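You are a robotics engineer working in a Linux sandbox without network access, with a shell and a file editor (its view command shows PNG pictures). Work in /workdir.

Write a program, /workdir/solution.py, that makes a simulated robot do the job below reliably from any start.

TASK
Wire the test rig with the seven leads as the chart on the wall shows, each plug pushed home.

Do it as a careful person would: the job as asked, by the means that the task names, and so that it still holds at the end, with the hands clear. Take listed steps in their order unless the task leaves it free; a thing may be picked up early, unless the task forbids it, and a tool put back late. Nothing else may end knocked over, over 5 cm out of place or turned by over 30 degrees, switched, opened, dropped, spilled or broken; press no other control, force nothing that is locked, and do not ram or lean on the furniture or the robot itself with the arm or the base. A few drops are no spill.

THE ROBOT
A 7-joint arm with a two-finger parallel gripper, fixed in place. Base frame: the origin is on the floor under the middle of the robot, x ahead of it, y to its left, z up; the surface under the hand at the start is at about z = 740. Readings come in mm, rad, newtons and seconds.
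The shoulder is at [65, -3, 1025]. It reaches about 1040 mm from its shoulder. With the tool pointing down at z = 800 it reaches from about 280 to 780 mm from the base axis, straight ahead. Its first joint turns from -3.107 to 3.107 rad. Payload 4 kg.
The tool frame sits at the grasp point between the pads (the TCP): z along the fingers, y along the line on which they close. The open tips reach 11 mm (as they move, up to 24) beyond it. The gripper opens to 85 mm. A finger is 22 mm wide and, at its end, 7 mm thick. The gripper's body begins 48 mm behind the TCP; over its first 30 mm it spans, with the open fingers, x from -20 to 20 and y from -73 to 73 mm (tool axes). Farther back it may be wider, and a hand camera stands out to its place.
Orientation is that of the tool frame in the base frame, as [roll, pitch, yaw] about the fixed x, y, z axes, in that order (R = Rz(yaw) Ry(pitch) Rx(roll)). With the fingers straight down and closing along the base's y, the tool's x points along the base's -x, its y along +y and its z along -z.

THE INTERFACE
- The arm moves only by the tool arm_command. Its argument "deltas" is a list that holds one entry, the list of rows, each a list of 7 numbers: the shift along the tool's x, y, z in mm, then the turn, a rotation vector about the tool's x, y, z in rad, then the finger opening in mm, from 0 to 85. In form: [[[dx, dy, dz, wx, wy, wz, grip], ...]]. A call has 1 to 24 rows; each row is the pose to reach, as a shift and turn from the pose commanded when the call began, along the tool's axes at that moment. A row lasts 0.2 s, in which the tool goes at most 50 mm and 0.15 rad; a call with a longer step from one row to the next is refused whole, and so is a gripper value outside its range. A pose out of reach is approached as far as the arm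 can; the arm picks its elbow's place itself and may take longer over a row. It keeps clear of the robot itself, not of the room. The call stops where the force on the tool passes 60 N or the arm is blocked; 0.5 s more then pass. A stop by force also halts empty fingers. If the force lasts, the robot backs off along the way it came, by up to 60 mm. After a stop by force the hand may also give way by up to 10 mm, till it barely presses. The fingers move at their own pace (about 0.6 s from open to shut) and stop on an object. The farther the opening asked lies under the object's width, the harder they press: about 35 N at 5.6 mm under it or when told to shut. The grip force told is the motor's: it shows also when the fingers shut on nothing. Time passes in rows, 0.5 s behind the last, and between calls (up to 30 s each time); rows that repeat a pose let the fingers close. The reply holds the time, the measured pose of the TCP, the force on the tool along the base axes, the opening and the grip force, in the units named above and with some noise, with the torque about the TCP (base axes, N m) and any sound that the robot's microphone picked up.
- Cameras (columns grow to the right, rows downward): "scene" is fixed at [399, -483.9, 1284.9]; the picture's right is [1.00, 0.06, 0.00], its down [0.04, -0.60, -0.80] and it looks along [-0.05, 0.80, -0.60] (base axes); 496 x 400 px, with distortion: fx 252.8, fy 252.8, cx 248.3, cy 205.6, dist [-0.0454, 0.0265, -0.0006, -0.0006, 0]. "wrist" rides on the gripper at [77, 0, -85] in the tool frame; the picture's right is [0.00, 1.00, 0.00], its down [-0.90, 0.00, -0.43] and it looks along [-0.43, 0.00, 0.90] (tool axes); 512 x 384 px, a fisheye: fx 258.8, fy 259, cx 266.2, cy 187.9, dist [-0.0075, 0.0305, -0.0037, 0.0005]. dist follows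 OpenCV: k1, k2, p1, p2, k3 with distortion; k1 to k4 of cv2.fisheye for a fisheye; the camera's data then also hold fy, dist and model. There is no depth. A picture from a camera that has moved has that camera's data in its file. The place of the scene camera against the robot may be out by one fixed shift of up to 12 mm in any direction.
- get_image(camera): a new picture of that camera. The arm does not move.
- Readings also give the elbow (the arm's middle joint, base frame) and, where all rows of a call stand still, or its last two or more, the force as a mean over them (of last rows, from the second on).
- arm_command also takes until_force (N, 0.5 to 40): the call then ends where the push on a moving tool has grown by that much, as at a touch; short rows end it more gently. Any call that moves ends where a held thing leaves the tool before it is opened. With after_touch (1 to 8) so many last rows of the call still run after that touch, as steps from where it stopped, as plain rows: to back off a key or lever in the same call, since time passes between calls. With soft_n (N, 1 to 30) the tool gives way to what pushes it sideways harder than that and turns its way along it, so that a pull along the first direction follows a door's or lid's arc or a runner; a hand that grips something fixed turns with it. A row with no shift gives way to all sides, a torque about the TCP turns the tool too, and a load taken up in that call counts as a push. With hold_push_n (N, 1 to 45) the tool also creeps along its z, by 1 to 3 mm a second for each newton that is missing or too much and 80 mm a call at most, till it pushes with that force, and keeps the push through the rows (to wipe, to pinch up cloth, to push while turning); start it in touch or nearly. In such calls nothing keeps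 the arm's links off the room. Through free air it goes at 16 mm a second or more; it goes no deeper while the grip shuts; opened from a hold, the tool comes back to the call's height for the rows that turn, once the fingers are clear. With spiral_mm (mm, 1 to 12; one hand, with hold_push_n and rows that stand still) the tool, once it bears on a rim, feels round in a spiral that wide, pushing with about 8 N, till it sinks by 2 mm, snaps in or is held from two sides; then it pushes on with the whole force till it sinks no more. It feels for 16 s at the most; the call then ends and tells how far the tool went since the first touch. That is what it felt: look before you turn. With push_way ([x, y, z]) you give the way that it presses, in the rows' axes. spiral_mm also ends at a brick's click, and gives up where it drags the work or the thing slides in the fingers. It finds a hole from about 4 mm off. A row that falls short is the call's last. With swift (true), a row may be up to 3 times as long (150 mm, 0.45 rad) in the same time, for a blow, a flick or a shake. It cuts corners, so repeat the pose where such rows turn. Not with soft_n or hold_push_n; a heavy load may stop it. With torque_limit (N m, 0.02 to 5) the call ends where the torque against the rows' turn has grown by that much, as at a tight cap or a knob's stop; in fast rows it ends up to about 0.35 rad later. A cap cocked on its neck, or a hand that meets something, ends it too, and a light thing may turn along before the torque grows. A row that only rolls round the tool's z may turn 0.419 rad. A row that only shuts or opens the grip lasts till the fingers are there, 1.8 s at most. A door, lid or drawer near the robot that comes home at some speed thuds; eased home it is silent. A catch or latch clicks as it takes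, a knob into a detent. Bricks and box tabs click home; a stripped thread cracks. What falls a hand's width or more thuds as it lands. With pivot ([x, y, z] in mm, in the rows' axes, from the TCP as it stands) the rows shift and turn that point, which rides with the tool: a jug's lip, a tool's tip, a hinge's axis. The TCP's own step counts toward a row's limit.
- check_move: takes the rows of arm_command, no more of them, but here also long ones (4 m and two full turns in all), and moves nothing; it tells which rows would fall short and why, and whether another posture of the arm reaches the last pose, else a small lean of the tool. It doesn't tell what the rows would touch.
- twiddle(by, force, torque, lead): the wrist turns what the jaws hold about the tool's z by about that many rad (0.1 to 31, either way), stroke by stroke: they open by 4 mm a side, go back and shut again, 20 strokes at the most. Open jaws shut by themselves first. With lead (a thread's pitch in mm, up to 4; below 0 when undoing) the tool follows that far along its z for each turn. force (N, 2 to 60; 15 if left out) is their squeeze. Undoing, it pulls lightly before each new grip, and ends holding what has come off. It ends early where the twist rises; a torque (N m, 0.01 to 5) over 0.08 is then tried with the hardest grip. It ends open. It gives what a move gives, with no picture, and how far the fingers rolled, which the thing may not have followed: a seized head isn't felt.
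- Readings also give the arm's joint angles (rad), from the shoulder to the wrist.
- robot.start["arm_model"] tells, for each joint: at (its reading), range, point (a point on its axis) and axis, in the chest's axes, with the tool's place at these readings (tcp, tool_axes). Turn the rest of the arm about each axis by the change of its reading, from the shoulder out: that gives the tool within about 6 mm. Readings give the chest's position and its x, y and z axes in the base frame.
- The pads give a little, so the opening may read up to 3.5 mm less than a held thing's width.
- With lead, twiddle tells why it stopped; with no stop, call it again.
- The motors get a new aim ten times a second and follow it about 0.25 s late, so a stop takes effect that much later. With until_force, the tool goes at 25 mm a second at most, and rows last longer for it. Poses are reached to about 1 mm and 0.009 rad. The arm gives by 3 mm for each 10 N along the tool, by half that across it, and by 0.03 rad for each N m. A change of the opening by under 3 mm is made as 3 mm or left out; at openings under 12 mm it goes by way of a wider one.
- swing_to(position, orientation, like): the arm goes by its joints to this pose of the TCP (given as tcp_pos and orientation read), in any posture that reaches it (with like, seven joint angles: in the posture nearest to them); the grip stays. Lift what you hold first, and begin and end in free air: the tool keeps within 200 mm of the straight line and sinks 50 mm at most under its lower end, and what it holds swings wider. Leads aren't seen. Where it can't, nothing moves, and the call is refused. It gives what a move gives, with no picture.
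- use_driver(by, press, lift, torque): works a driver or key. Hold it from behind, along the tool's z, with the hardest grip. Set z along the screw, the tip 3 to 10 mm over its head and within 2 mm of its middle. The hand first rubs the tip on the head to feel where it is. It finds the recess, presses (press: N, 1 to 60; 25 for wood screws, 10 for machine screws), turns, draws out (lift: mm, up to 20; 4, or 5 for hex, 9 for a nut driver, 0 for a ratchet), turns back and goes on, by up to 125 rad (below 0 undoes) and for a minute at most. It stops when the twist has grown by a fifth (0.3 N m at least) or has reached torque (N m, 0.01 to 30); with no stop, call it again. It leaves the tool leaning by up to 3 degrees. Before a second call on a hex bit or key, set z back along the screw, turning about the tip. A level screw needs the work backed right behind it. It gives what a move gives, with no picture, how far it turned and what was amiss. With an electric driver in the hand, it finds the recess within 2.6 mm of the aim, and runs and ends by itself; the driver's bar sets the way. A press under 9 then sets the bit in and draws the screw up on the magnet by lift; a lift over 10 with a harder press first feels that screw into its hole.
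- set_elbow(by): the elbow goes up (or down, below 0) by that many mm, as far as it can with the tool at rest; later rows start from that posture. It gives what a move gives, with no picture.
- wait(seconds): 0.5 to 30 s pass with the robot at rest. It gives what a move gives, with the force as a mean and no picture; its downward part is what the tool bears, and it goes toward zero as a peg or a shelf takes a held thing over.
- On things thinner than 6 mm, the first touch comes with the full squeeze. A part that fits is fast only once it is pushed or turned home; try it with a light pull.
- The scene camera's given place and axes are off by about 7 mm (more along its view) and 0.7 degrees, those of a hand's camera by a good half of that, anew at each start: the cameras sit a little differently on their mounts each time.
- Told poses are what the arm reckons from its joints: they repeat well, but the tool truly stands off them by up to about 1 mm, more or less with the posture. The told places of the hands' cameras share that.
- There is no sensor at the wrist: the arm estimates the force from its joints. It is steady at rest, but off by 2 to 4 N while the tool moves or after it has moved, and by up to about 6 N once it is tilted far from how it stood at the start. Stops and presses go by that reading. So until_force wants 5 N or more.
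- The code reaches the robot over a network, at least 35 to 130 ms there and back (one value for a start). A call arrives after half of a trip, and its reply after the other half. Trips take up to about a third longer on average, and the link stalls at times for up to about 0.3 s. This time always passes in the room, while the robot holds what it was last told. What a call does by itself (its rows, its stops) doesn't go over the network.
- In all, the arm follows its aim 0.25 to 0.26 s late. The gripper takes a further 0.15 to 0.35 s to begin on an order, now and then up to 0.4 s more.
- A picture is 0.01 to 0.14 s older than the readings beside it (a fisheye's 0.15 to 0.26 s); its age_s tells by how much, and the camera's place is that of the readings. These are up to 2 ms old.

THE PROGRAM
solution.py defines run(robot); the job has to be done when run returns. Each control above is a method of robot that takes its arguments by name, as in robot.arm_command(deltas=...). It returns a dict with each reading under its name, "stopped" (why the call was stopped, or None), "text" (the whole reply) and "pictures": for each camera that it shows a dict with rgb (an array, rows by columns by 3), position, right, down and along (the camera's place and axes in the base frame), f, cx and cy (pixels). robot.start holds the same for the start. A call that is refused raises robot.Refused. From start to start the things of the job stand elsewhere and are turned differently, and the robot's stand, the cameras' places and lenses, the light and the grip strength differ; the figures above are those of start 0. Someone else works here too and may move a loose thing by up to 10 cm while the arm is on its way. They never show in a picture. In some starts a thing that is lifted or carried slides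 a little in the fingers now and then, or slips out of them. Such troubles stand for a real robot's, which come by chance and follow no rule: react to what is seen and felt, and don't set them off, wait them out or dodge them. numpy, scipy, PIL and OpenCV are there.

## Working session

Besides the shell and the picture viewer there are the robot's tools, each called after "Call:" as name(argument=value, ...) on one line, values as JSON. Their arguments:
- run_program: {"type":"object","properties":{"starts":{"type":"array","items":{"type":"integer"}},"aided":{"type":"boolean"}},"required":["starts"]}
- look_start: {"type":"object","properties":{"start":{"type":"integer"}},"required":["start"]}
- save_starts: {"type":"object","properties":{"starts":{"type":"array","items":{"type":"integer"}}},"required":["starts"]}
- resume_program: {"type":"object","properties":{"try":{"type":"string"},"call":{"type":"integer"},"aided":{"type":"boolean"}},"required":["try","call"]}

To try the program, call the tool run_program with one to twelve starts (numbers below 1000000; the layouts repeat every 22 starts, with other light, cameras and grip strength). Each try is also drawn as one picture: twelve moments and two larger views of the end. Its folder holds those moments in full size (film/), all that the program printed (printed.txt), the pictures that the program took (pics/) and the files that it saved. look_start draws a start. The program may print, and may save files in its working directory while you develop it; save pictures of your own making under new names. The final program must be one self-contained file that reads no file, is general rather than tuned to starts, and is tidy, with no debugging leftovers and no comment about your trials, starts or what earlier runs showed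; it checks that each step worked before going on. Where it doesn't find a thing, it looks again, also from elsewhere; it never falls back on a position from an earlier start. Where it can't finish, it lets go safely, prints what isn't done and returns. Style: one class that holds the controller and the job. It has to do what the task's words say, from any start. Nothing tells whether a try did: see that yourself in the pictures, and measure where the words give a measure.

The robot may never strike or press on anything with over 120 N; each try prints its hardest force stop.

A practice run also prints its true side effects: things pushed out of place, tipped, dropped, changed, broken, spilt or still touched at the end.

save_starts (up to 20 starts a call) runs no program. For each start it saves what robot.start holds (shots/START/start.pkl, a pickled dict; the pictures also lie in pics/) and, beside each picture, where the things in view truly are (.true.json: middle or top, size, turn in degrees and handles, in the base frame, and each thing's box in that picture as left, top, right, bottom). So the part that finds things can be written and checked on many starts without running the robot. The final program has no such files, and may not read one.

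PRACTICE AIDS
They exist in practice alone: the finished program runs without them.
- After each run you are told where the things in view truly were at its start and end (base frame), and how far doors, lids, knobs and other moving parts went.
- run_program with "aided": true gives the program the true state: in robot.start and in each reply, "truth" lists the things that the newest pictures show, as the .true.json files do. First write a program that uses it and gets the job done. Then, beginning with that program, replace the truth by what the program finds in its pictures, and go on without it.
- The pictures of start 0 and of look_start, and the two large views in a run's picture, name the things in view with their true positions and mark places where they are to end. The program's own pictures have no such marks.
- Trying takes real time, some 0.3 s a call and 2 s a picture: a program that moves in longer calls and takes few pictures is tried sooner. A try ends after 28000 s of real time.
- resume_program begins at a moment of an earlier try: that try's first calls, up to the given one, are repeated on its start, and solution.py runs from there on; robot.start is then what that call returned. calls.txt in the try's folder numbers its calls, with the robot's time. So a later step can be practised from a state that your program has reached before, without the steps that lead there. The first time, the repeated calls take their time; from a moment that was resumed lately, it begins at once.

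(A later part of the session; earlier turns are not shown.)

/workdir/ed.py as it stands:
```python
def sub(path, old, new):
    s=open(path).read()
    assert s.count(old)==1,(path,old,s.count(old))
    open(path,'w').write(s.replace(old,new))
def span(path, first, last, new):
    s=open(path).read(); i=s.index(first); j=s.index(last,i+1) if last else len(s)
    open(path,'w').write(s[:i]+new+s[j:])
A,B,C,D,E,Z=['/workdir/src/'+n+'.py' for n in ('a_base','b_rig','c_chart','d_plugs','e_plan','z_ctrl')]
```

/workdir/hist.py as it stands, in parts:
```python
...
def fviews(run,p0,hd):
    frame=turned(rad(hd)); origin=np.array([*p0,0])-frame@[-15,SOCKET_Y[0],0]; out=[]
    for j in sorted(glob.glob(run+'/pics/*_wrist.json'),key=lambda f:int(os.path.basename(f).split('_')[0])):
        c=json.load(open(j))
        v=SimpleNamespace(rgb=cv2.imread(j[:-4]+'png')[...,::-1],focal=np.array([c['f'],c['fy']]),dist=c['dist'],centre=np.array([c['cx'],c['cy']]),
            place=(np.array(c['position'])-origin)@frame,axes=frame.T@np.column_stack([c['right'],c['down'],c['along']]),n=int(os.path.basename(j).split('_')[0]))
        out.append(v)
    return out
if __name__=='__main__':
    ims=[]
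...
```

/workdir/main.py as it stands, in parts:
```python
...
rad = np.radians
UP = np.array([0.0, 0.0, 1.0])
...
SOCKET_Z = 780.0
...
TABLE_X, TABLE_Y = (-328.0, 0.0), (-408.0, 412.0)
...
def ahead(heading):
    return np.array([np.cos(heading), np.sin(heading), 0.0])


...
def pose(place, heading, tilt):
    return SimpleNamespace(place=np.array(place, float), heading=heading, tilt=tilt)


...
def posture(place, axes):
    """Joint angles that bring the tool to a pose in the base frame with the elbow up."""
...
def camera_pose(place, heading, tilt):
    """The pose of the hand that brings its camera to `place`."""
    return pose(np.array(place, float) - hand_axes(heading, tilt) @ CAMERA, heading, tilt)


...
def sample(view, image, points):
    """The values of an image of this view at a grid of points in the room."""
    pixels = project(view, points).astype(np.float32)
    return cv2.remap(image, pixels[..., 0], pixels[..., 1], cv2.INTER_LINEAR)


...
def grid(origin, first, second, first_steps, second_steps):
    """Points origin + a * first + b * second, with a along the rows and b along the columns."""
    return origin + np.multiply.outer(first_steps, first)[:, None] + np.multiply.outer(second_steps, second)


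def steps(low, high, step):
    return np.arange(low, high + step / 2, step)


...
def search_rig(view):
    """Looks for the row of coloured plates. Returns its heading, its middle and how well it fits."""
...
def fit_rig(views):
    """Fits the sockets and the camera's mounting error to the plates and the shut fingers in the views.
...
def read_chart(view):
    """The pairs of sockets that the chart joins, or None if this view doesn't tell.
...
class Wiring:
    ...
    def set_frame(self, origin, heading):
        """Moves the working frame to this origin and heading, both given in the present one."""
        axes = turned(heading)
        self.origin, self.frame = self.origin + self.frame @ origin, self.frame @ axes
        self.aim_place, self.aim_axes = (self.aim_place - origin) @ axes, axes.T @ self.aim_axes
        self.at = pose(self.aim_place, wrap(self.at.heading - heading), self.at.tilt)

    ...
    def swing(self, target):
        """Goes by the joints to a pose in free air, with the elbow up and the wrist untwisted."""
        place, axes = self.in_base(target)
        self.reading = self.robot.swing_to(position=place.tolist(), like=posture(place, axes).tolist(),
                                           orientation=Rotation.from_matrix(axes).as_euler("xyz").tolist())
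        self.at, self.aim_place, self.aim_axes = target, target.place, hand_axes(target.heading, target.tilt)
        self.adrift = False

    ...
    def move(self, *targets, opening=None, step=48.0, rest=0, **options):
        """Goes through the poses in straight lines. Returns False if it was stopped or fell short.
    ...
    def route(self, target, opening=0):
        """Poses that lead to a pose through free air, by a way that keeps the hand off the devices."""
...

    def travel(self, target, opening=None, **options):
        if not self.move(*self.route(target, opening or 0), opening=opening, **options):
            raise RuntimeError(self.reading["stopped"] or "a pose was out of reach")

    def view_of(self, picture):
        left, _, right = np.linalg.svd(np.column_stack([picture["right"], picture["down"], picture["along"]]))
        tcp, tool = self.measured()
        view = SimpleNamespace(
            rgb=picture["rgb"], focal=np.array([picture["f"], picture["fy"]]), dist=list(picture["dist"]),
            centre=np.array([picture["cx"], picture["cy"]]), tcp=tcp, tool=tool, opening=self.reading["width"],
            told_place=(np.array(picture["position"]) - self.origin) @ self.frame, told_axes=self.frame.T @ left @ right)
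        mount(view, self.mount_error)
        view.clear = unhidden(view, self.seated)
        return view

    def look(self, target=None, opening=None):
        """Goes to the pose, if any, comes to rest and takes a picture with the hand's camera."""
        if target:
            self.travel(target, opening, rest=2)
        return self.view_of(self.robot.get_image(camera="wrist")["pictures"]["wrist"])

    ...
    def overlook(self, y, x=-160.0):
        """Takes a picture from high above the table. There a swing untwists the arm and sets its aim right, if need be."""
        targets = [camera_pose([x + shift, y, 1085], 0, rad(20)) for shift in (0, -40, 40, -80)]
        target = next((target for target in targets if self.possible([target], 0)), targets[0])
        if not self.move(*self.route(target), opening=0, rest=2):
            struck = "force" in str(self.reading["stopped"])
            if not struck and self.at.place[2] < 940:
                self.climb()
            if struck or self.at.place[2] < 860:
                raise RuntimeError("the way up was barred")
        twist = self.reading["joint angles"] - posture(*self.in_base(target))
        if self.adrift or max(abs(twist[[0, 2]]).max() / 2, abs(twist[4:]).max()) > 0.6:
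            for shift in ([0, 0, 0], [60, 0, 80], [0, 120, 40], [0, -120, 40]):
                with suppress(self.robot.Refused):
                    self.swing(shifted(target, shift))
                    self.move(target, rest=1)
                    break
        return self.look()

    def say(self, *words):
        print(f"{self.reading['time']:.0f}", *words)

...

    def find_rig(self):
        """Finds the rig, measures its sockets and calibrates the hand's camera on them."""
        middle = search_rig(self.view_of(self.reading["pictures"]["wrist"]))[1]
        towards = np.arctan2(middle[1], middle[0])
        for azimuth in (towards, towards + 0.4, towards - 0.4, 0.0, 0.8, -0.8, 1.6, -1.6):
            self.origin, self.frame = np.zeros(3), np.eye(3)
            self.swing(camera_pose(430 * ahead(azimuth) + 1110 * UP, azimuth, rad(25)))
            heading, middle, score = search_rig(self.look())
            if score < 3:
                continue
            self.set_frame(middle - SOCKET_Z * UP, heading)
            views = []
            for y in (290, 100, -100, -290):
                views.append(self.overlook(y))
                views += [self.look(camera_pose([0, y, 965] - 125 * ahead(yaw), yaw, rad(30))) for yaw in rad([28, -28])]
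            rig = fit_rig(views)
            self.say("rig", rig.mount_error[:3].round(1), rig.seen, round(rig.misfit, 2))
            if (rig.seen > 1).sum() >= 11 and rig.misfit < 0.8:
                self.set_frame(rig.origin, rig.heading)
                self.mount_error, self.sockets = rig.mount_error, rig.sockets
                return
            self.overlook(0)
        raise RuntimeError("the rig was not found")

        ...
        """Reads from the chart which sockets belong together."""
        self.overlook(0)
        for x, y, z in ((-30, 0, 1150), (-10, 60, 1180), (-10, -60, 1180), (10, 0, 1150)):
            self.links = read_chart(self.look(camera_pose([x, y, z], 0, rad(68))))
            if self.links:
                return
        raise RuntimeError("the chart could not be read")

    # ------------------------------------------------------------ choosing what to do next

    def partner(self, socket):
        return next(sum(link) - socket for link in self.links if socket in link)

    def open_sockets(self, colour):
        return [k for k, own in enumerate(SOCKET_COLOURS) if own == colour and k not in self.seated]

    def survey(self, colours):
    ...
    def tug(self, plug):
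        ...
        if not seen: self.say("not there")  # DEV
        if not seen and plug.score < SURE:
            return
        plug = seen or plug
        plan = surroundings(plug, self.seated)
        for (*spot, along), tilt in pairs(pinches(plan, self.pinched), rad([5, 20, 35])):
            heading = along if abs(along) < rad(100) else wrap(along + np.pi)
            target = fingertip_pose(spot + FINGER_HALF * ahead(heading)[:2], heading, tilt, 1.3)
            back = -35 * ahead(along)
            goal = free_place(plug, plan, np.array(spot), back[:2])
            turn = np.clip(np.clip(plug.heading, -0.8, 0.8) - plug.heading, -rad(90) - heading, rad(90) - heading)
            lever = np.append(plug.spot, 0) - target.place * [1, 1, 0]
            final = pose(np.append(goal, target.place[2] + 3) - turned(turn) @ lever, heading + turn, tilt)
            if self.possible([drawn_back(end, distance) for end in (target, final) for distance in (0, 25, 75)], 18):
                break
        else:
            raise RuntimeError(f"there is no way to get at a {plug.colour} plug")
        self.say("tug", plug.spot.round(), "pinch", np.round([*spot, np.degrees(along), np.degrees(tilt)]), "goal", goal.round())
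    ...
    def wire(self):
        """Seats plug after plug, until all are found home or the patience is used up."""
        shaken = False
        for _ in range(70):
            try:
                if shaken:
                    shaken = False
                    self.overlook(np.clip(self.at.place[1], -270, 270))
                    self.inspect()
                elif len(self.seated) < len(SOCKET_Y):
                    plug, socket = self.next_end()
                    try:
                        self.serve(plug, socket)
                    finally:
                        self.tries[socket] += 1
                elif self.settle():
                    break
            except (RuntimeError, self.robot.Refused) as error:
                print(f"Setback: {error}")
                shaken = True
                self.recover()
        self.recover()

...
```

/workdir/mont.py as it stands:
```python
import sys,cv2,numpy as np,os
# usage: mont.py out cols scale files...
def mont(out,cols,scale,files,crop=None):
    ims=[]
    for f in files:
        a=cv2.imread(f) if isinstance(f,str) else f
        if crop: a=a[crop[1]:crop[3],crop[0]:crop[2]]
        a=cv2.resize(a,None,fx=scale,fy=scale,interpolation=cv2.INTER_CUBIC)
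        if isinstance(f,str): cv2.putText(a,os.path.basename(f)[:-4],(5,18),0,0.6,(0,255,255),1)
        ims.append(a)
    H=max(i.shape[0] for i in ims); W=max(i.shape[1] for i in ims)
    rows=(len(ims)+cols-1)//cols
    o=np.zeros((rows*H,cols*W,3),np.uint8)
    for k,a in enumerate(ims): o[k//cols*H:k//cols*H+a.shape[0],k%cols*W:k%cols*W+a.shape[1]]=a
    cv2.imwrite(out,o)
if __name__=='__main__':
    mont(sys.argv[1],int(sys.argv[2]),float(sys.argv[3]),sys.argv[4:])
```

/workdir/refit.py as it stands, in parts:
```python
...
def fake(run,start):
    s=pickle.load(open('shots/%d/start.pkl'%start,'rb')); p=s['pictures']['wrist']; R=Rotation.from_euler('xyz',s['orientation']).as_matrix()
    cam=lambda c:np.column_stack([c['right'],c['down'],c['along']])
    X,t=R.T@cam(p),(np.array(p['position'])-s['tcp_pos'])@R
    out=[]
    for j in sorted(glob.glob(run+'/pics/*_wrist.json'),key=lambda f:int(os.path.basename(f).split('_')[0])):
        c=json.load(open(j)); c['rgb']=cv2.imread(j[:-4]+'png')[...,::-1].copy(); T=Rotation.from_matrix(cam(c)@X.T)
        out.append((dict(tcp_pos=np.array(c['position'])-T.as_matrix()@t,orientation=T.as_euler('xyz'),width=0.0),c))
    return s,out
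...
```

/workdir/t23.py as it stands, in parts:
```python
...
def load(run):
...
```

```bash
cd /workdir && cat src/e_plan.py; python3 - <<'E'
import pickle,glob,numpy as np
from main import *
for run in sorted(glob.glob('runs/020_*'))[:12]:
    L=pickle.load(open(run+'/log.pkl','rb')); t=[]
    for i,(n,kw,r) in enumerate(L):
        if n=='get_image' and isinstance(r,dict) and abs(r['pictures']['wrist']['position'][2]-1085)<4:
            ax=Rotation.from_euler('xyz',r['orientation']).as_matrix()
            t.append(abs((r['joint angles']-posture(np.array(r['tcp_pos']),ax))[[0,2]]).max())
    t=np.array(t); sw=[round(r['time']-L[i-1][2]['time']) for i,(n,kw,r) in enumerate(L) if n=='swing_to' and isinstance(r,dict) and isinstance(L[i-1][2],dict)]
    print(run[5:],len(t),np.percentile(t,[25,50,75,90,100]).round(2),'swings',len(sw),'s',sum(sw),'refused',sum(n=='swing_to' and isinstance(r,str) for n,kw,r in L))
E
```

```text
# ---------------------------------------------------------------- planning

def where(plug):
    return np.array([*plug.spot, plug.heading])


def fingertip_pose(spot, heading, tilt, above):
    """The hand's pose with its fingertips' front corners over the spot and their rear ones `above` the table."""
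    corner = np.append(spot, TABLE_Z + above + 2 * FINGER_HALF * np.sin(tilt))
    return pose(corner - hand_axes(heading, tilt) @ [FINGER_HALF, 0, FINGER_END], heading, tilt)


def grip_pose(plug, tilt, back=6.0, aside=0.0):
    """The hand's pose for a grip that leaves `back` of the plug's body free in front of the fingers."""
    spot = around(where(plug), [(BODY / 2 - back, aside)])[0]
    return fingertip_pose(spot, plug.heading, tilt, np.interp(tilt, rad([25, 35]), [5.5, 2.0]))


def overhung(plug, seated):
    """Whether the plug lies under a seated one or its stiff boot."""
    return any(np.hypot(min(plug.spot[0] + 50, 0), plug.spot[1] - SOCKET_Y[socket]) < 20 for socket in seated)


def surroundings(plug, seated):
    """A plan of the plug's view with its cable's route, the other things on the table and the cables that hang."""
    width, _, tip = PLUGS[plug.colour]
    plan = cable_evidence([plug.view], plug.colour)
    plan.route = trace(plan, where(plug), [], 160)[-1][1]
    itself = np.zeros(plan.cable.shape, np.uint8)
    body, boot = (around(where(plug), box(along, (-half, half), (0,))[:, :2])
                  for along, half in (((-BODY / 2 - 3, BODY / 2 + tip + 2), width / 2 + 4), ((-32, 0), 6)))
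    body, boot, route = (np.round((spots - plan.low)[:, ::-1] / plan.cell).astype(np.int32) for spots in (body, boot, plan.route))
    for corners in (body, boot):
        cv2.fillConvexPoly(itself, cv2.convexHull(corners), 1)
    cv2.polylines(itself, [route], False, 1, round(8 / plan.cell))
    layers = ramp(plan.layers, 0.3, 0.8) * (1 - itself[..., None] * np.isin(COLOURS, [plug.colour, "black"]))
    if plug.colour != "black":
        layers[..., -1] = np.maximum(layers[..., -1], cv2.morphologyEx(plan.sooty, cv2.MORPH_CLOSE, disc(3)))
    plan.others = layers.max(-1).astype(np.float32)
    plan.bulky = bulk(plan, ramp(plan.layers.max(-1), 0.3, 0.8)) * (1 - itself)
    plan.foreign = ramp(cv2.dilate(plan.layers[..., COLOURS.index(plug.colour)], disc(3)), 0.3, 0.1)
    x, y, _ = np.moveaxis(plan.points, -1, 0)
    plan.hanging, aloft = np.zeros_like(plan.others), np.zeros(layers.shape, bool)
    for socket in seated:
        aside, layer = abs(y - SOCKET_Y[socket]), COLOURS.index(SOCKET_COLOURS[socket])
        cables = ramp(as_hanging(plan, layers[..., layer]), 0.4, 1.0)
        plan.hanging = np.max([plan.hanging, cables * (aside < -x) * ramp(hanging_height(x), 4, 9), (aside < 2.5) & (x > -58)], axis=0)
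        aloft[..., layer] |= (aside < 15 - x) & (x > -150)
    plan.lying = (layers * ~aloft).max(-1).astype(np.float32)
    return plan


def covered(plan, image, poses, along, across):
    """The area that an image of the plan covers within a rectangle at each of the poses."""
    offsets = pairs(np.arange(*along, 1.5) + 0.75, np.arange(*across, 1.5) + 0.75)
    return 1.5 ** 2 * lookup(plan, image, around(poses, offsets)).sum(-1)


def grips(plug, tilt, plan):
    """Ways to grip the plug at this tilt, each with how much other plugs and cables beside, across or above it are in the way.

    A cable that hangs high enough is pushed aside by shut fingers that come down at an `entry` next to it.
    """
    width, height, _ = PLUGS[plug.colour]
    headroom = hanging_height(plug.spot[0] - 10)
    lean = max(headroom - 8, 0) * np.tan(tilt)
    entries = pairs((-18, 0, 15), steps(-24, 24, 8)) if headroom > height + 2 + 2 * FINGER_HALF * np.sin(tilt) else []

    def area(image, along, across):
        return covered(plan, image, where(plug), along, across)

    found = []
    for back in (6, 10, 14):
        along = BODY / 2 - back + np.array([-26, 2])
        overhead = along - [lean, 0]
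        detours = [(0.4 + area(plan.hanging, overhead + entry[0], entry[1] + np.array([-13, 13])) / 30 + 0.005 * np.hypot(*entry), entry)
                   for entry in entries]
        for margin in (14, 9, 5):
            for aside in steps(-margin / 2 + 2.5, margin / 2 - 2.5, 2.25):
                across = aside + np.array([-1, 1]) * (width / 2 + margin / 2 + 9)
                beside, under = (area(image, along, across) / (400 if tilt < rad(30) else 80)
                                 + area(image, np.maximum(along, -BODY / 2), (3 - width / 2, width / 2 - 3)) / 15
                                 for image in (plan.others, plan.lying))
                crowded = area(plan.bulky, along, across) / 60
                ways = [(crowded + beside + area(plan.hanging, overhead, across + [-2, 2]) / 45, None)]
                under += area(np.minimum(plan.bulky, plan.lying), along, across) / 60
                ways += [(under + cost, entry) for cost, entry in sorted(detours)[:3]]
                found += [SimpleNamespace(tilt=tilt, back=back, aside=aside, opening=width + margin, entry=entry, blocked=blocked,
                                          cost=blocked + 0.01 * (back - margin + abs(aside))) for blocked, entry in ways]
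    return found


def detour(plug, grip):
    """The poses, just higher than the plug, at which shut fingers come down and then open; none for a plain grip."""
    if grip.entry is None:
        return []
    hover = fingertip_pose(around(where(plug), [(BODY / 2 - grip.back, grip.aside)])[0], plug.heading, grip.tilt, PLUGS[plug.colour][1] + 2)
    return [shifted(hover, turned(plug.heading)[:, :2] @ grip.entry), hover]


def pinches(plan, tried):
    """Places (x, y, heading) at which to pinch the plug's cable, first those that are free, near the plug and untried."""
    forward = plan.route[:-4] - plan.route[4:]
    places = np.column_stack([plan.route[2:-2], np.arctan2(forward[:, 1], forward[:, 0])])
    costs = (covered(plan, plan.others, places, (-14, 14), (-18, 18)) / 100
             + covered(plan, plan.hanging, places, (-20, 15), (-22, 22)) / 40
             + covered(plan, plan.foreign, places, (-7.5, 7.5), (-0.75, 0.75)) / 3
             + sum(2 * ramp(np.linalg.norm(places[:, :2] - spot, axis=1), 25, 10) for spot in tried)
             + 3 * lookup(plan, 1.0 - plan.on_table, places[:, :2]) + 0.03 * np.arange(len(places)))
    return places[costs.argsort()]


def free_place(plug, plan, pinch, back):
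    """Where to lay a plug that is first drawn `back` by its cable: in the open, and not across a hanging cable."""
    spots = lattice(plug.spot, steps(-130, 130, 5), steps(-120, 120, 5))
    distance = np.linalg.norm(spots - plug.spot, axis=1)
    clutter = plan.others + 2 * plan.hanging + 0.3 * ~(plan.known & plan.on_table)
    costs = 6 * lookup(plan, cv2.GaussianBlur(clutter.astype(np.float32), (0, 0), 15 / plan.cell), spots - 5 * ahead(plug.heading)[:2])
    costs += 2 * ramp(spots[:, 0], -95, -45) + 3 * ramp(spots[:, 0], -180, -290) + 4 * ramp(abs(spots[:, 1]), 330, 400)
    costs += 0.004 * distance + ramp(distance, 35, 15)
    snags = cv2.dilate(np.maximum(plan.hanging, plan.bulky), disc(15 / plan.cell))
    for start in (plug.spot, pinch):
        costs += lookup(plan, snags, np.linspace(start + back, start + spots - plug.spot, 12)).max(0)
    return spots[costs.argmin()]


def hanging_route(socket, other):
    """Roughly where the lead between two sockets will come to lie."""
    first, second = SOCKET_Y[socket], SOCKET_Y[other]
    apex = -37 - 0.5 * np.sqrt((CABLE - 30) ** 2 - (first - second) ** 2)
    middle, side = (first + second) / 2, np.copysign(17, first - second)
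    corners = np.array([[-15, first], [-60, first], [apex, middle + side], [apex, middle - side], [-60, second], [-15, second]])
    return np.linspace(corners[:-1], corners[1:], 15).reshape(-1, 2)


def burial(spot, routes):
    """How badly cables on these routes would cover a plug at this spot; it is worst under a seated plug."""
    return (1 + ramp(spot[0], -75, -45)) * sum(ramp(np.linalg.norm(route - spot, axis=1).min(), 45, 12) for route in routes)


def lead_order(leads, routes):
    """The order of the leads in which the finished ones cover the fewest plugs that are still loose."""
    covers = [[sum(burial(plug.spot, [route]) for plug, _ in lead) for lead in leads] for route in routes]
    return min(permutations(range(len(leads))), key=lambda order: sum(covers[i][j] for i, j in combinations(order, 2)))


def trouble(first, second, routes):
    """The trouble to expect if a lead's ends, each a plug and its socket, are done in this order.

    While the first plug is carried, the second follows a little and swings outward.
    """
    (plug, socket), (other, _) = first, second
    outward = (other.spot - plug.spot) / np.linalg.norm(other.spot - plug.spot)
    dragged = other.spot + [-0.25 * (plug.spot[0] + BODY / 2), 0] + 20 * outward
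    boot = np.array([-41, SOCKET_Y[socket]])
    leg = np.vstack([[-15, boot[1]], np.linspace(boot, around(where(plug), [(-190, 0)])[0], 20)])
    return (burial(plug.spot, routes) + burial(dragged, [*routes, leg])
            + 3 * ramp(abs(dragged[1]), 330, 390) + ramp(dragged[0], -75, -30))

Traceback (most recent call last):
  File "<stdin>", line 7, in <module>
KeyError: 'orientation'
```

```bash
cd /workdir && cat > t149.py <<'E'
from hist import *
import sys
def film(run,p0,hd,y0,y1,name,n=20,first=20):
    V=fviews(run,p0,hd); ims=[]; mid=(y0+y1)/2
    for v in V:
        if v.place[2]>1060 and abs(v.place[1]-mid)<150 and v.axes[2,2]<-0.95 and v.n>first:
            im=sample(v,np.ascontiguousarray(v.rgb),grid(np.array([0,0,745.]),-ahead(0),-ahead(np.pi/2),steps(-10,300,1),steps(-y1,-y0,1)))[...,::-1].copy()
            cv2.putText(im,'%d'%v.n,(5,18),0,0.6,(0,0,255),2); ims.append(im)
    print(len(ims))
    idx=np.unique(np.linspace(0,len(ims)-1,min(n,len(ims))).round().astype(int))
    mont(name,5,1,[ims[i] for i in idx])
if __name__=='__main__':
    film('runs/035_start193',(570,302),0,20,420,'v/a.png',25,250)
E
python3 t149.py
```

```text
42
```

View /workdir/v/a.png

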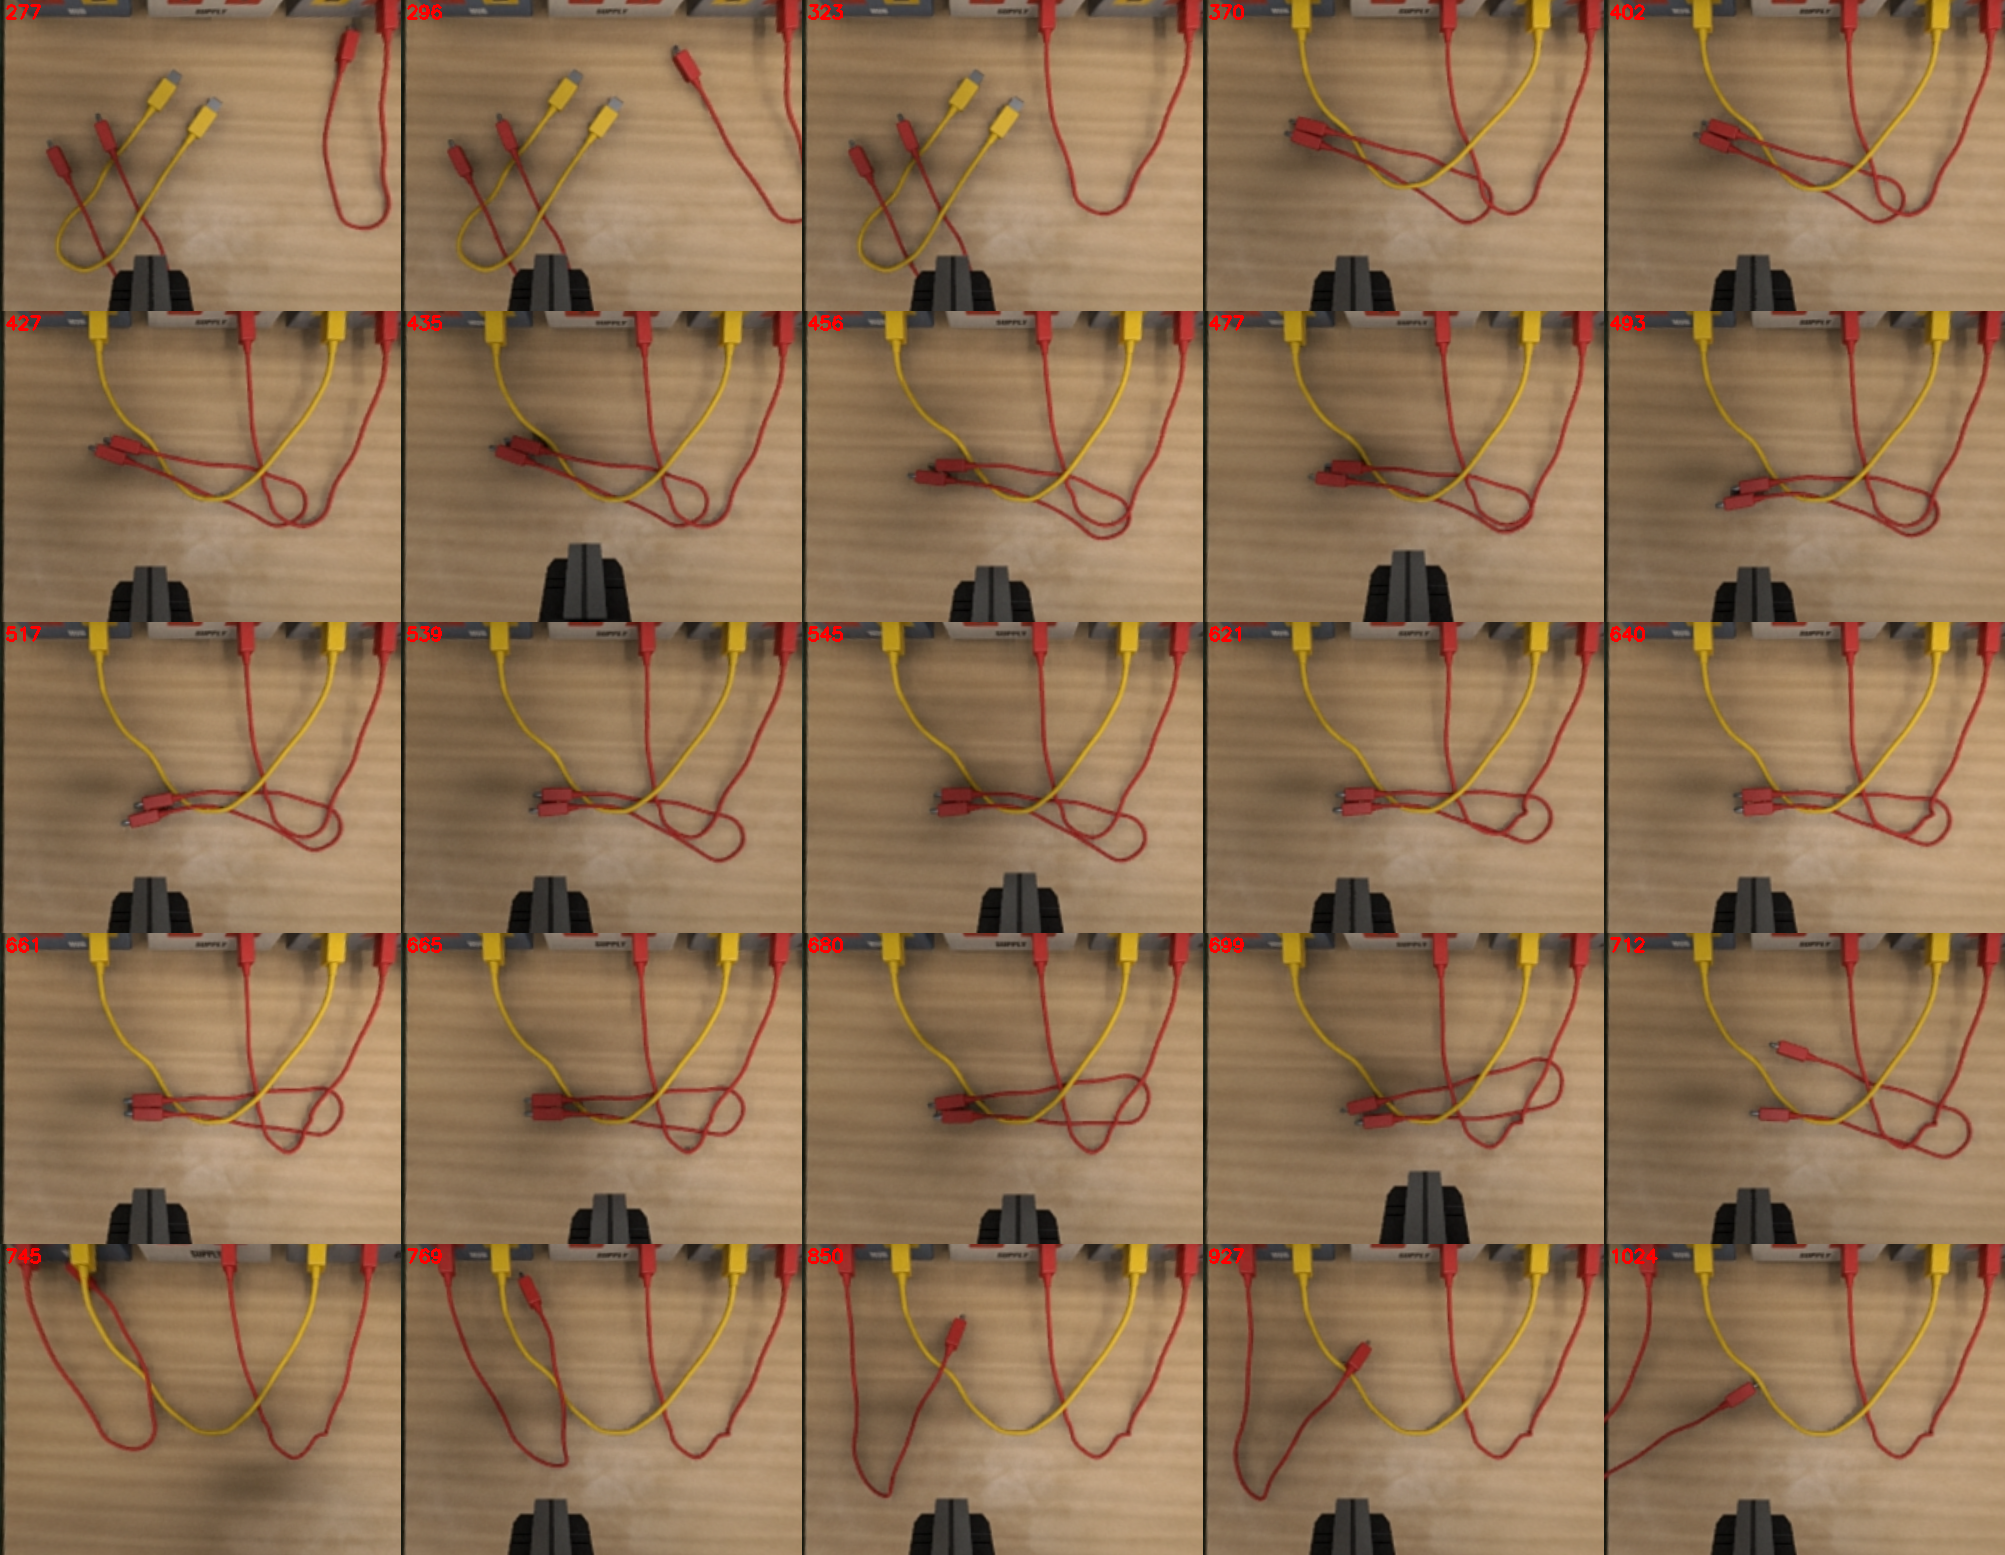

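```bash
cd /workdir && python3 - <<'E'
import pickle,glob,numpy as np,os
from main import *
for run in sorted(glob.glob('runs/020_*'))[:12]:
    L=pickle.load(open(run+'/log.pkl','rb')); t=[]; sw=[]; last=0
    for i,(n,kw,r) in enumerate(L):
        if n=='get_image' and isinstance(r,dict) and abs(r['pictures']['wrist']['position'][2]-1085)<4 and isinstance(L[i-1][2],dict):
            r=L[i-1][2]; ax=Rotation.from_euler('xyz',r['orientation']).as_matrix()
            t.append(abs((r['joint angles']-posture(np.array(r['tcp_pos']),ax))[[0,2]]).max())
        if isinstance(r,dict) and 'time' in r:
            if n=='swing_to': sw.append(round(r['time']-last))
            last=r['time']
    t=np.array(t)
    print(run[5:],len(t),np.percentile(t,[25,50,75,90,100]).round(2),'swings',len(sw),'s',sum(sw),'refused',sum(n=='swing_to' and isinstance(r,str) for n,kw,r in L))
for run,pic in (('runs/035_start193',370),('runs/026_start149',346)):
    P=sorted(int(os.path.basename(f).split('_')[0]) for f in glob.glob(run+'/pics/*_wrist.json'))[1:]
    C=[l.split() for l in open(run+'/calls.txt') if 'get_image' in l]
    print(run,len(P),len(C),C[P.index(pic)] if len(P)==len(C) else [(c[0],c[1]) for c in C[P.index(pic)-2:P.index(pic)+3]])
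E
python3 - <<'E'
import sys; sys.path.insert(0,'/workdir')
import os; os.chdir('/workdir')
from t149 import *
V=fviews('runs/035_start182',(295,581),45)
print([(v.n,round(v.place[1]),round(v.place[2])) for v in V if v.place[2]>1060 and v.n>40])
E
```

```text
020_start110 83 [0.07 0.19 0.32 0.54 0.88] swings 7 s 60 refused 0
020_start111 32 [0.19 0.41 0.57 0.67 0.81] swings 3 s 30 refused 0
020_start112 33 [0.13 0.51 0.72 0.91 1.02] swings 8 s 66 refused 0
020_start113 40 [0.17 0.53 0.7  0.77 1.  ] swings 3 s 30 refused 0
020_start114 41 [0.12 0.55 0.89 0.94 1.1 ] swings 9 s 66 refused 1
020_start115 39 [0.09 0.17 0.43 0.56 1.03] swings 3 s 20 refused 0
020_start116 137 [0.15 0.3  0.47 0.77 1.19] swings 17 s 90 refused 0
020_start117 33 [0.1  0.44 0.67 0.92 1.11] swings 10 s 88 refused 0
020_start118 31 [0.04 0.16 0.6  1.03 1.14] swings 13 s 105 refused 0
020_start119 32 [0.09 0.3  0.57 0.79 1.09] swings 7 s 42 refused 0
020_start120 30 [0.08 0.33 0.56 0.65 1.05] swings 2 s 19 refused 0
020_start121 35 [0.08 0.2  0.37 0.8  1.01] swings 4 s 42 refused 0
runs/035_start193 189 189 ['327', '684.2', 's', 'get_image']
runs/026_start149 167 167 ['303', '672.9', 's', 'get_image']
[(44, 270, 1085), (46, 0, 1084), (49, -271, 1085), (92, -270, 1085), (94, 0, 1085), (135, -271, 1085), (176, -270, 1084), (178, 0, 1085), (180, 271, 1085), (226, 270, 1084), (228, 0, 1084), (230, -270, 1085), (253, 269, 1085), (255, -1, 1085), (278, 269, 1084), (280, -1, 1084), (282, -270, 1084), (304, 270, 1085), (337, 269, 1085), (368, 269, 1085), (370, -1, 1084), (372, -270, 1085), (393, 270, 1085), (395, 319, 1084), (408, 270, 1084), (442, -1, 1085), (444, -271, 1085), (479, 0, 1085), (481, -271, 1085), (517, 0, 1085), (558, -271, 1086), (591, -271, 1086), (608, -271, 1085), (620, -270, 1085), (654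, -271, 1084), (690, -270, 1085), (727, -271, 1085), (755, -271, 1085), (828, -336, 1061)]
```

```bash
cd /workdir && cat > e1.py <<'E'
from ed import *
span(Z,'    def travel(self','    def view_of(self','''    def travel(self, target, opening=None, **options):
        """Takes the empty hand to a pose. If the arm falls short, it is untwisted high above the table and tries again."""
        opening = self.opening if opening is None else opening
        arrived = self.move(*self.route(target, opening), opening=opening, **options)
        if not arrived and not self.reading["stopped"]:
            self.overlook(np.clip(target.place[1], -270, 270))
            arrived = self.move(*self.route(target, opening), opening=opening, **options)
        if not arrived:
            raise RuntimeError(self.reading["stopped"] or "a pose was out of reach")

''')
sub(Z,'abs(twist[[0, 2]]).max() / 2, abs','abs(twist[[0, 2]]).max() / 1.5, abs')
span(Z,'    def find_rig(self):','    # ------------------------------------------------------------ choosing','''    def measure_rig(self, azimuth):
        """Looks for the rig in this direction, measures its sockets and calibrates the hand's camera on them."""
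        self.origin, self.frame = np.zeros(3), np.eye(3)
        self.swing(camera_pose(430 * ahead(azimuth) + 1110 * UP, azimuth, rad(25)))
        heading, middle, score = search_rig(self.look())
        if score < 3:
            return
        self.set_frame(middle - SOCKET_Z * UP, heading)
        views = []
        for y in (290, 100, -100, -290):
            views.append(self.overlook(y))
            with suppress(RuntimeError):
                views += [self.look(camera_pose([0, y, 965] - 125 * ahead(yaw), yaw, rad(30))) for yaw in rad([28, -28])]
        rig = fit_rig(views)
        self.say("rig", rig.mount_error[:3].round(1), rig.seen, round(rig.misfit, 2))
        if (rig.seen > 1).sum() >= 11 and rig.misfit < 0.8:
            self.set_frame(rig.origin, rig.heading)
            self.mount_error, self.sockets = rig.mount_error, rig.sockets
        self.overlook(0)

    def find_rig(self):
        """Measures the rig, looking first where the first picture suggests it."""
        middle = search_rig(self.view_of(self.reading["pictures"]["wrist"]))[1]
        towards = np.arctan2(middle[1], middle[0])
        for azimuth in (towards, towards + 0.4, towards - 0.4, 0.0, 0.8, -0.8, 1.6, -1.6):
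            with suppress(RuntimeError, self.robot.Refused):
                self.measure_rig(azimuth)
            if self.sockets is not None:
                return
        raise RuntimeError("the rig was not found")

    def find_links(self):
        """Reads from the chart which sockets belong together."""
        for place in ((-30, 0, 1150), (-10, 60, 1180), (-10, -60, 1180), (10, 0, 1150), (0, 150, 1150), (0, -150, 1150)):
            with suppress(RuntimeError):
                self.links = read_chart(self.look(camera_pose(place, 0, rad(68))))
            if self.links:
                return
        raise RuntimeError("the chart could not be read")

''')
sub(Z,'''            back = -35 * ahead(along)
''','''            back = -draw_length(plug, len(self.pinched)) * ahead(along)
''')
sub(E,'''def free_place(plug, plan, pinch, back):''','''def draw_length(plug, tugs):
    """How far to draw a plug back by its cable: farther after tugs that didn't free it, as far as the table has room."""
    room = min(plug.spot[0] - TABLE_X[0], plug.spot[1] - TABLE_Y[0], TABLE_Y[1] - plug.spot[1]) - 60
    return np.clip(min(35 + 20 * (tugs - 1), room), 35, 80)


def free_place(plug, plan, pinch, back):''')
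sub(Z,'for _ in range(70):','for _ in range(90):')
E
python3 e1.py && cat > a1.txt <<'E'
del w.find_links
w.links = []
w.find_links()
print(w.links)
w.wire()
print('seated', sorted(w.seated))
E
python3 - <<'E'
s=open('/workdir/build.py').read()
if 'w.find_rig = w.find_links' in s: print('ok')
E
sed -i 's/^del w.find_links$/del w.find_links; w.adrift = False/' a1.txt; python3 build.py resume runs/035_start166 28 act a1.txt
```

```text
ok
[]
```

Call:
resume_program(try="035_start166", call=28)

```text
start 166: the program ran to its end; ended at 770 s after 381 calls; force stops 0; side effects: none; picture: runs/038_start166/film.png
truly, at the start (base frame, mm): red power lead middle [56.0, 626.0, 743.0]; red power plug middle [163.0, 669.0, 746.0], turned -80.0 degrees; red power plug middle [172.0, 622.0, 746.0], turned -80.0 degrees; yellow network lead middle [198.0, 557.0, 743.0]; yellow network plug middle [264.0, 653.0, 747.0], turned -46.0 degrees; yellow network plug middle [297.0, 619.0, 747.0], turned -46.0 degrees; red power lead middle [264.0, 410.0, 743.0]; red power plug middle [307.0, 518.0, 746.0], turned -34.0 degrees; red power plug middle [347.0, 491.0, 746.0], turned -34.0 degrees; blue usb lead middle [403.0, 318.0, 743.0]; blue usb plug middle [433.0, 429.0, 746.0], turned -27.0 degrees; blue usb plug middle [476.0, 407.0, 746.0], turned -27.0 degrees; black video lead middle [514.0, 258.0, 743.0]; black video plug middle [571.0, 358.0, 746.0], turned -42.0 degrees; black video plug middle [607.0, 326.0, 746.0], turned -42.0 degrees; green audio lead middle [583.0, 151.0, 748.0]
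truly, at the end (base frame, mm): red power lead middle [192.0, 601.0, 761.0]; red power plug middle [225.0, 722.0, 780.0], turned -45.0 degrees; red power plug middle [314.0, 633.0, 780.0], turned -45.0 degrees; yellow network lead middle [264.0, 542.0, 766.0]; yellow network plug middle [261.0, 689.0, 780.0], turned -45.0 degrees; yellow network plug middle [410.0, 540.0, 780.0], turned -45.0 degrees; red power lead middle [320.0, 473.0, 761.0]; red power plug middle [352.0, 595.0, 780.0], turned -45.0 degrees; red power plug middle [442.0, 505.0, 780.0], turned -45.0 degrees; blue usb lead middle [458.0, 339.0, 765.0]; blue usb plug middle [475.0, 471.0, 780.0], turned -45.0 degrees; blue usb plug middle [589.0, 358.0, 780.0], turned -45.0 degrees; black video lead middle [496.0, 303.0, 761.0]; black video plug middle [510.0, 437.0, 780.0], turned -45.0 degrees; black video plug middle [622.0, 324.0, 780.0], turned -45.0 degrees; green audio lead middle [547.0, 285.0, 769.0]
[(0, 2), (1, 4), (3, 5), (6, 9), (7, 10), (8, 12), (11, 13)]
seated [0, 1, 2, 3, 4, 5, 6, 7, 8, 9, 10, 11, 12, 13]
```

```bash
cd /workdir && d=$(ls -d runs/*_start166 | tail -1); echo $d; grep -v "  push" $d/say.txt | cut -c1-160 | (head -6; echo ...; grep -i "halted.*None\|tug\|Setback\|outs\|seated"); head -12 $d/calls.txt | tr '\n' ';'; grep -c swing $d/calls.txt; python3 refit.py runs/035_start193 193 "[1,3,4,5,6,7,8,9,10,11,12,13]" 0 327 && cat > a1.txt <<'E'
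w.wire()
print('seated', sorted(w.seated))
E
python3 build.py resume runs/035_start193 327 act a1.txt
```

```text
runs/038_start166
45 halted [-198.    0.  981.] None ["out of reach, approached as far as the arm can: row 1 (row 1: the arm would meet the robot's body; short by 28.0 mm and 0.1
[(0, 2), (1, 4), (3, 5), (6, 9), (7, 10), (8, 12), (11, 13)]
63 survey 3 red(-102,162,9,1.5) red(-123,331,-36,1.4) red(-91,115,11,1.4) red(-96,370,-36,1.4) yel(-37,289,0,1.5) yel(-37,240,-2,1.5) blu(-60,-35,15,1.5) blu(-7
63 pairs red [31, 171, 208]
63 pairs yellow [0]
63 pairs blue [0]
...
1 9.2 s swing_to;2 9.3 s get_image;3 13.1 s arm_command;4 13.1 s get_image;5 15.1 s arm_command;6 15.2 s get_image;7 18.0 s arm_command;8 18.1 s get_image;9 20.5 s arm_command;10 20.6 s get_image;11 22.6 s arm_command;12 22.6 s get_image;2
[0 3 5 6 6 5 3 5 2 4 6 5 4 3] 0.1607034415149755 [583.50792674 -62.98596335   0.        ]
[1, 3, 4, 5, 6, 7, 8, 9, 10, 11, 12, 13]
```

Call:
resume_program(try="035_start193", call=327)

```text
start 193: the program ran to its end; ended at 1288 s after 307 calls; force stops 0; side effects: none; picture: runs/039_start193/film.png
truly, at the start (base frame, mm): red power lead middle [349.0, 224.0, 743.0]; red power plug middle [439.0, 297.0, 747.0], turned -63.0 degrees; red power plug middle [464.0, 250.0, 747.0], turned -67.0 degrees; yellow network lead middle [399.0, 241.0, 745.0]; yellow network plug middle [506.0, 195.0, 747.0], turned -126.0 degrees; yellow network plug middle [479.0, 155.0, 747.0], turned -125.0 degrees; red power lead middle [305.0, -35.0, 743.0]; red power plug middle [419.0, -12.0, 746.0], turned -90.0 degrees; red power plug middle [418.0, -60.0, 746.0], turned -90.0 degrees; blue usb lead middle [395.0, 28.0, 743.0]; blue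 usb plug middle [510.0, 35.0, 746.0], turned -99.0 degrees; blue usb plug middle [503.0, -12.0, 746.0], turned -99.0 degrees; black video lead middle [353.0, -153.0, 743.0]; black video plug middle [466.0, -133.0, 746.0], turned -92.0 degrees; black video plug middle [465.0, -181.0, 746.0], turned -92.0 degrees; green audio lead middle [428.0, -296.0, 742.0]
truly, at the end (base frame, mm): red power lead middle [462.0, 246.0, 761.0]; red power plug middle [570.0, 302.0, 780.0], turned -90.0 degrees; red power plug middle [570.0, 175.0, 780.0], turned -90.0 degrees; yellow network lead middle [471.0, 144.0, 762.0]; yellow network plug middle [571.0, 253.0, 780.0], turned -89.0 degrees; yellow network plug middle [571.0, 43.0, 780.0], turned -92.0 degrees; red power lead middle [461.0, 51.0, 759.0]; red power plug middle [569.0, 121.0, 780.0], turned -87.0 degrees; red power plug middle [570.0, -5.0, 780.0], turned -90.0 degrees; blue usb lead middle [464.0, -133.0, 763.0]; blue usb plug middle [570.0, -53.0, 780.0], turned -90.0 degrees; blue usb plug middle [569.0, -213.0, 780.0], turned -91.0 degrees; black video lead middle [464.0, -181.0, 762.0]; black video plug middle [569.0, -102.0, 780.0], turned -90.0 degrees; black video plug middle [569.0, -261.0, 780.0], turned -91.0 degrees; green audio lead middle [475.0, -264.0, 760.0]
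seated [0, 1, 2, 3, 4, 5, 6, 7, 8, 9, 10, 11, 12, 13]
```

```bash
cd /workdir && d=$(ls -d runs/*_start193 | tail -1); echo $d; grep -v "  push\|pairs" $d/say.txt | cut -c1-130 | head -90; python3 build.py final
```

```text
runs/039_start193
697 survey 3 red(-112,310,75,1.3) red(-123,316,68,1.3)
697 == socket 2 red tilt 20
701 plug [-111.9  310.3] 74 [0.26, 6.0, 0.0, 27.0, 0.88, 0.8]
701 entry (15, np.float64(0.0))
709 halted [-113.  303.  778.] stopped in row 1: the force on the tool changed by as much as was asked; the commanded pose now lie
709 missed 26.7
726 tug [-120.  308.] pinch [-190.  176.   54.    5.] goal [-150.  328.]
735 pinched 2.0
758 survey 1 red(-137,282,72,1.3) red(-118,287,45,1.2)
758 == socket 2 red tilt 20
764 tug [-118.  287.] pinch [-203.  150.   68.    5.] goal [-108.  232.]
773 halted [-203.  148.  768.] stopped in row 2: the force on the tool changed by as much as was asked; the commanded pose now lie
793 survey 1 red(-136,282,72,1.3) red(-119,285,50,1.1)
793 == socket 2 red tilt 20
799 tug [-117.  287.] pinch [-187.  176.   54.    5.] goal [-97. 232.]
808 pinched 2.6
830 survey 1 red(-156,260,86,1.2) red(-170,270,96,1.2)
830 == socket 0 red tilt 20
839 tug [-171.  271.] pinch [-176.  129.   66.    5.] goal [-181.  311.]
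848 pinched 2.3
851 halted [-189.   86.  772.] stopped in row 2: the force on the tool changed by as much as was asked; the commanded pose now lie
872 survey 1 red(-168,245,99,1.2) red(-184,246,108,1.1)
872 == socket 0 red tilt None
873 tug [-186.  247.] pinch [-161.  131.   86.    5.] goal [-181.  302.]
884 pinched 3.3
918 survey 1 red(-170,198,-21,1.2) red(-166,222,11,1.1)
918 == socket 0 red tilt 20
920 plug [-167.   221.6] 15 [0.26, 14.0, 2.5, 22.0, 8.55, 8.63]
923 tug [-168.  222.] pinch [-208.  214.  -13.    5.] goal [-178.  282.]
931 pinched 3.3
954 survey 1 red(-175,277,2,1.3) red(-178,259,-11,1.2)
954 == socket 2 red tilt 20
956 plug [-179.   258.5] -14 [0.26, 14.0, -4.5, 27.0, 3.45, 3.5]
959 tug [-180.  259.] pinch [-279.  300.  -23.    5.] goal [-180.  324.]
967 pinched 2.3
997 survey 2 red(-182,322,-9,1.5) red(-230,250,-39,1.4)
997 == socket 0 red tilt 20
1002 plug [-181.5  322.6] -5 [0.61, 6.0, 0.0, 27.0, 0.0, -0.08]
1008 gripped 13.2 40.5 [11.7 -0.  34.5]
1039 out 0 -0.8
1041 survey 1 red(-217,247,-101,1.2)
1041 == socket 2 red tilt 20
1046 plug [-218.2  245.4] -102 [0.61, 6.0, 0.0, 27.0, 0.0, -0.08]
1052 gripped 12.9 40.4 [11.3 -0.  33.3]
1084 out 2 -1.3
1094 outs 0.2 0:-1.1 1:-0.0 2:-0.5 3:0.3 4:0.6 5:-0.5 6:0.0 7:0.1 8:-0.1 9:0.0 10:0.4 11:inf 12:-0.3 13:inf
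1094 press 11 inf
1112 press 13 inf
1140 outs -0.1 0:-0.8 1:0.4 2:-0.2 3:0.5 4:0.7 5:-0.2 6:0.1 7:-0.1 8:-0.3 9:-0.1 10:0.0 12:0.1
1148 survey 3 bla(-186,-345,-14,1.5) bla(-162,-222,15,1.3)
1148 == socket 13 black tilt 20
1151 plug [-187.  -346.8] -14 [0.61, 6.0, 0.0, 35.0, 0.0, -0.08]
1157 gripped 20.8 41.1 [11.1 -0.  35. ]
1189 out 13 -0.7
1191 survey 1 bla(-152,-213,63,1.3)
1191 == socket 11 black tilt 20
1195 plug [-153.7 -216.4] 63 [0.26, 6.0, -4.5, 35.0, 7.76, 7.73]
1199 tug [-153. -216.] pinch [-170. -248.   65.    5.] goal [-178. -261.]
1208 pinched 4.0
1228 survey 1 bla(-198,-245,90,1.5)
1228 == socket 11 black tilt 20
1232 plug [-197.8 -245.5] 87 [0.61, 6.0, 0.0, 35.0, 0.0, -0.08]
1239 gripped 21.1 40.7 [10.4  0.  34.6]
1269 out 11 -0.4
1279 outs 0.0 0:-0.9 1:0.6 2:-0.4 3:0.4 4:0.6 5:-0.5 6:0.1 7:-0.3 8:-0.6 9:0.1 10:0.5 11:0.1 12:-0.4 13:-0.4
seated [0, 1, 2, 3, 4, 5, 6, 7, 8, 9, 10, 11, 12, 13]
```

```bash
cd /workdir && python3 build.py final && python3 lint.py; grep -n "say(\|# DEV\|pickle" solution.py; python3 -c "import solution"; cp solution.py final_v11.py; rm -rf src_v11; cp -r src src_v11; wc -l solution.py
```

```text
1351 42                 print(f"Setback: {error}")
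1362 38             print(f"Stopped: {error}")
1364 102         print(f"Not plugged in: {', '.join(undone)}" if undone else "All seven leads are plugged in.")
1368 solution.py
```

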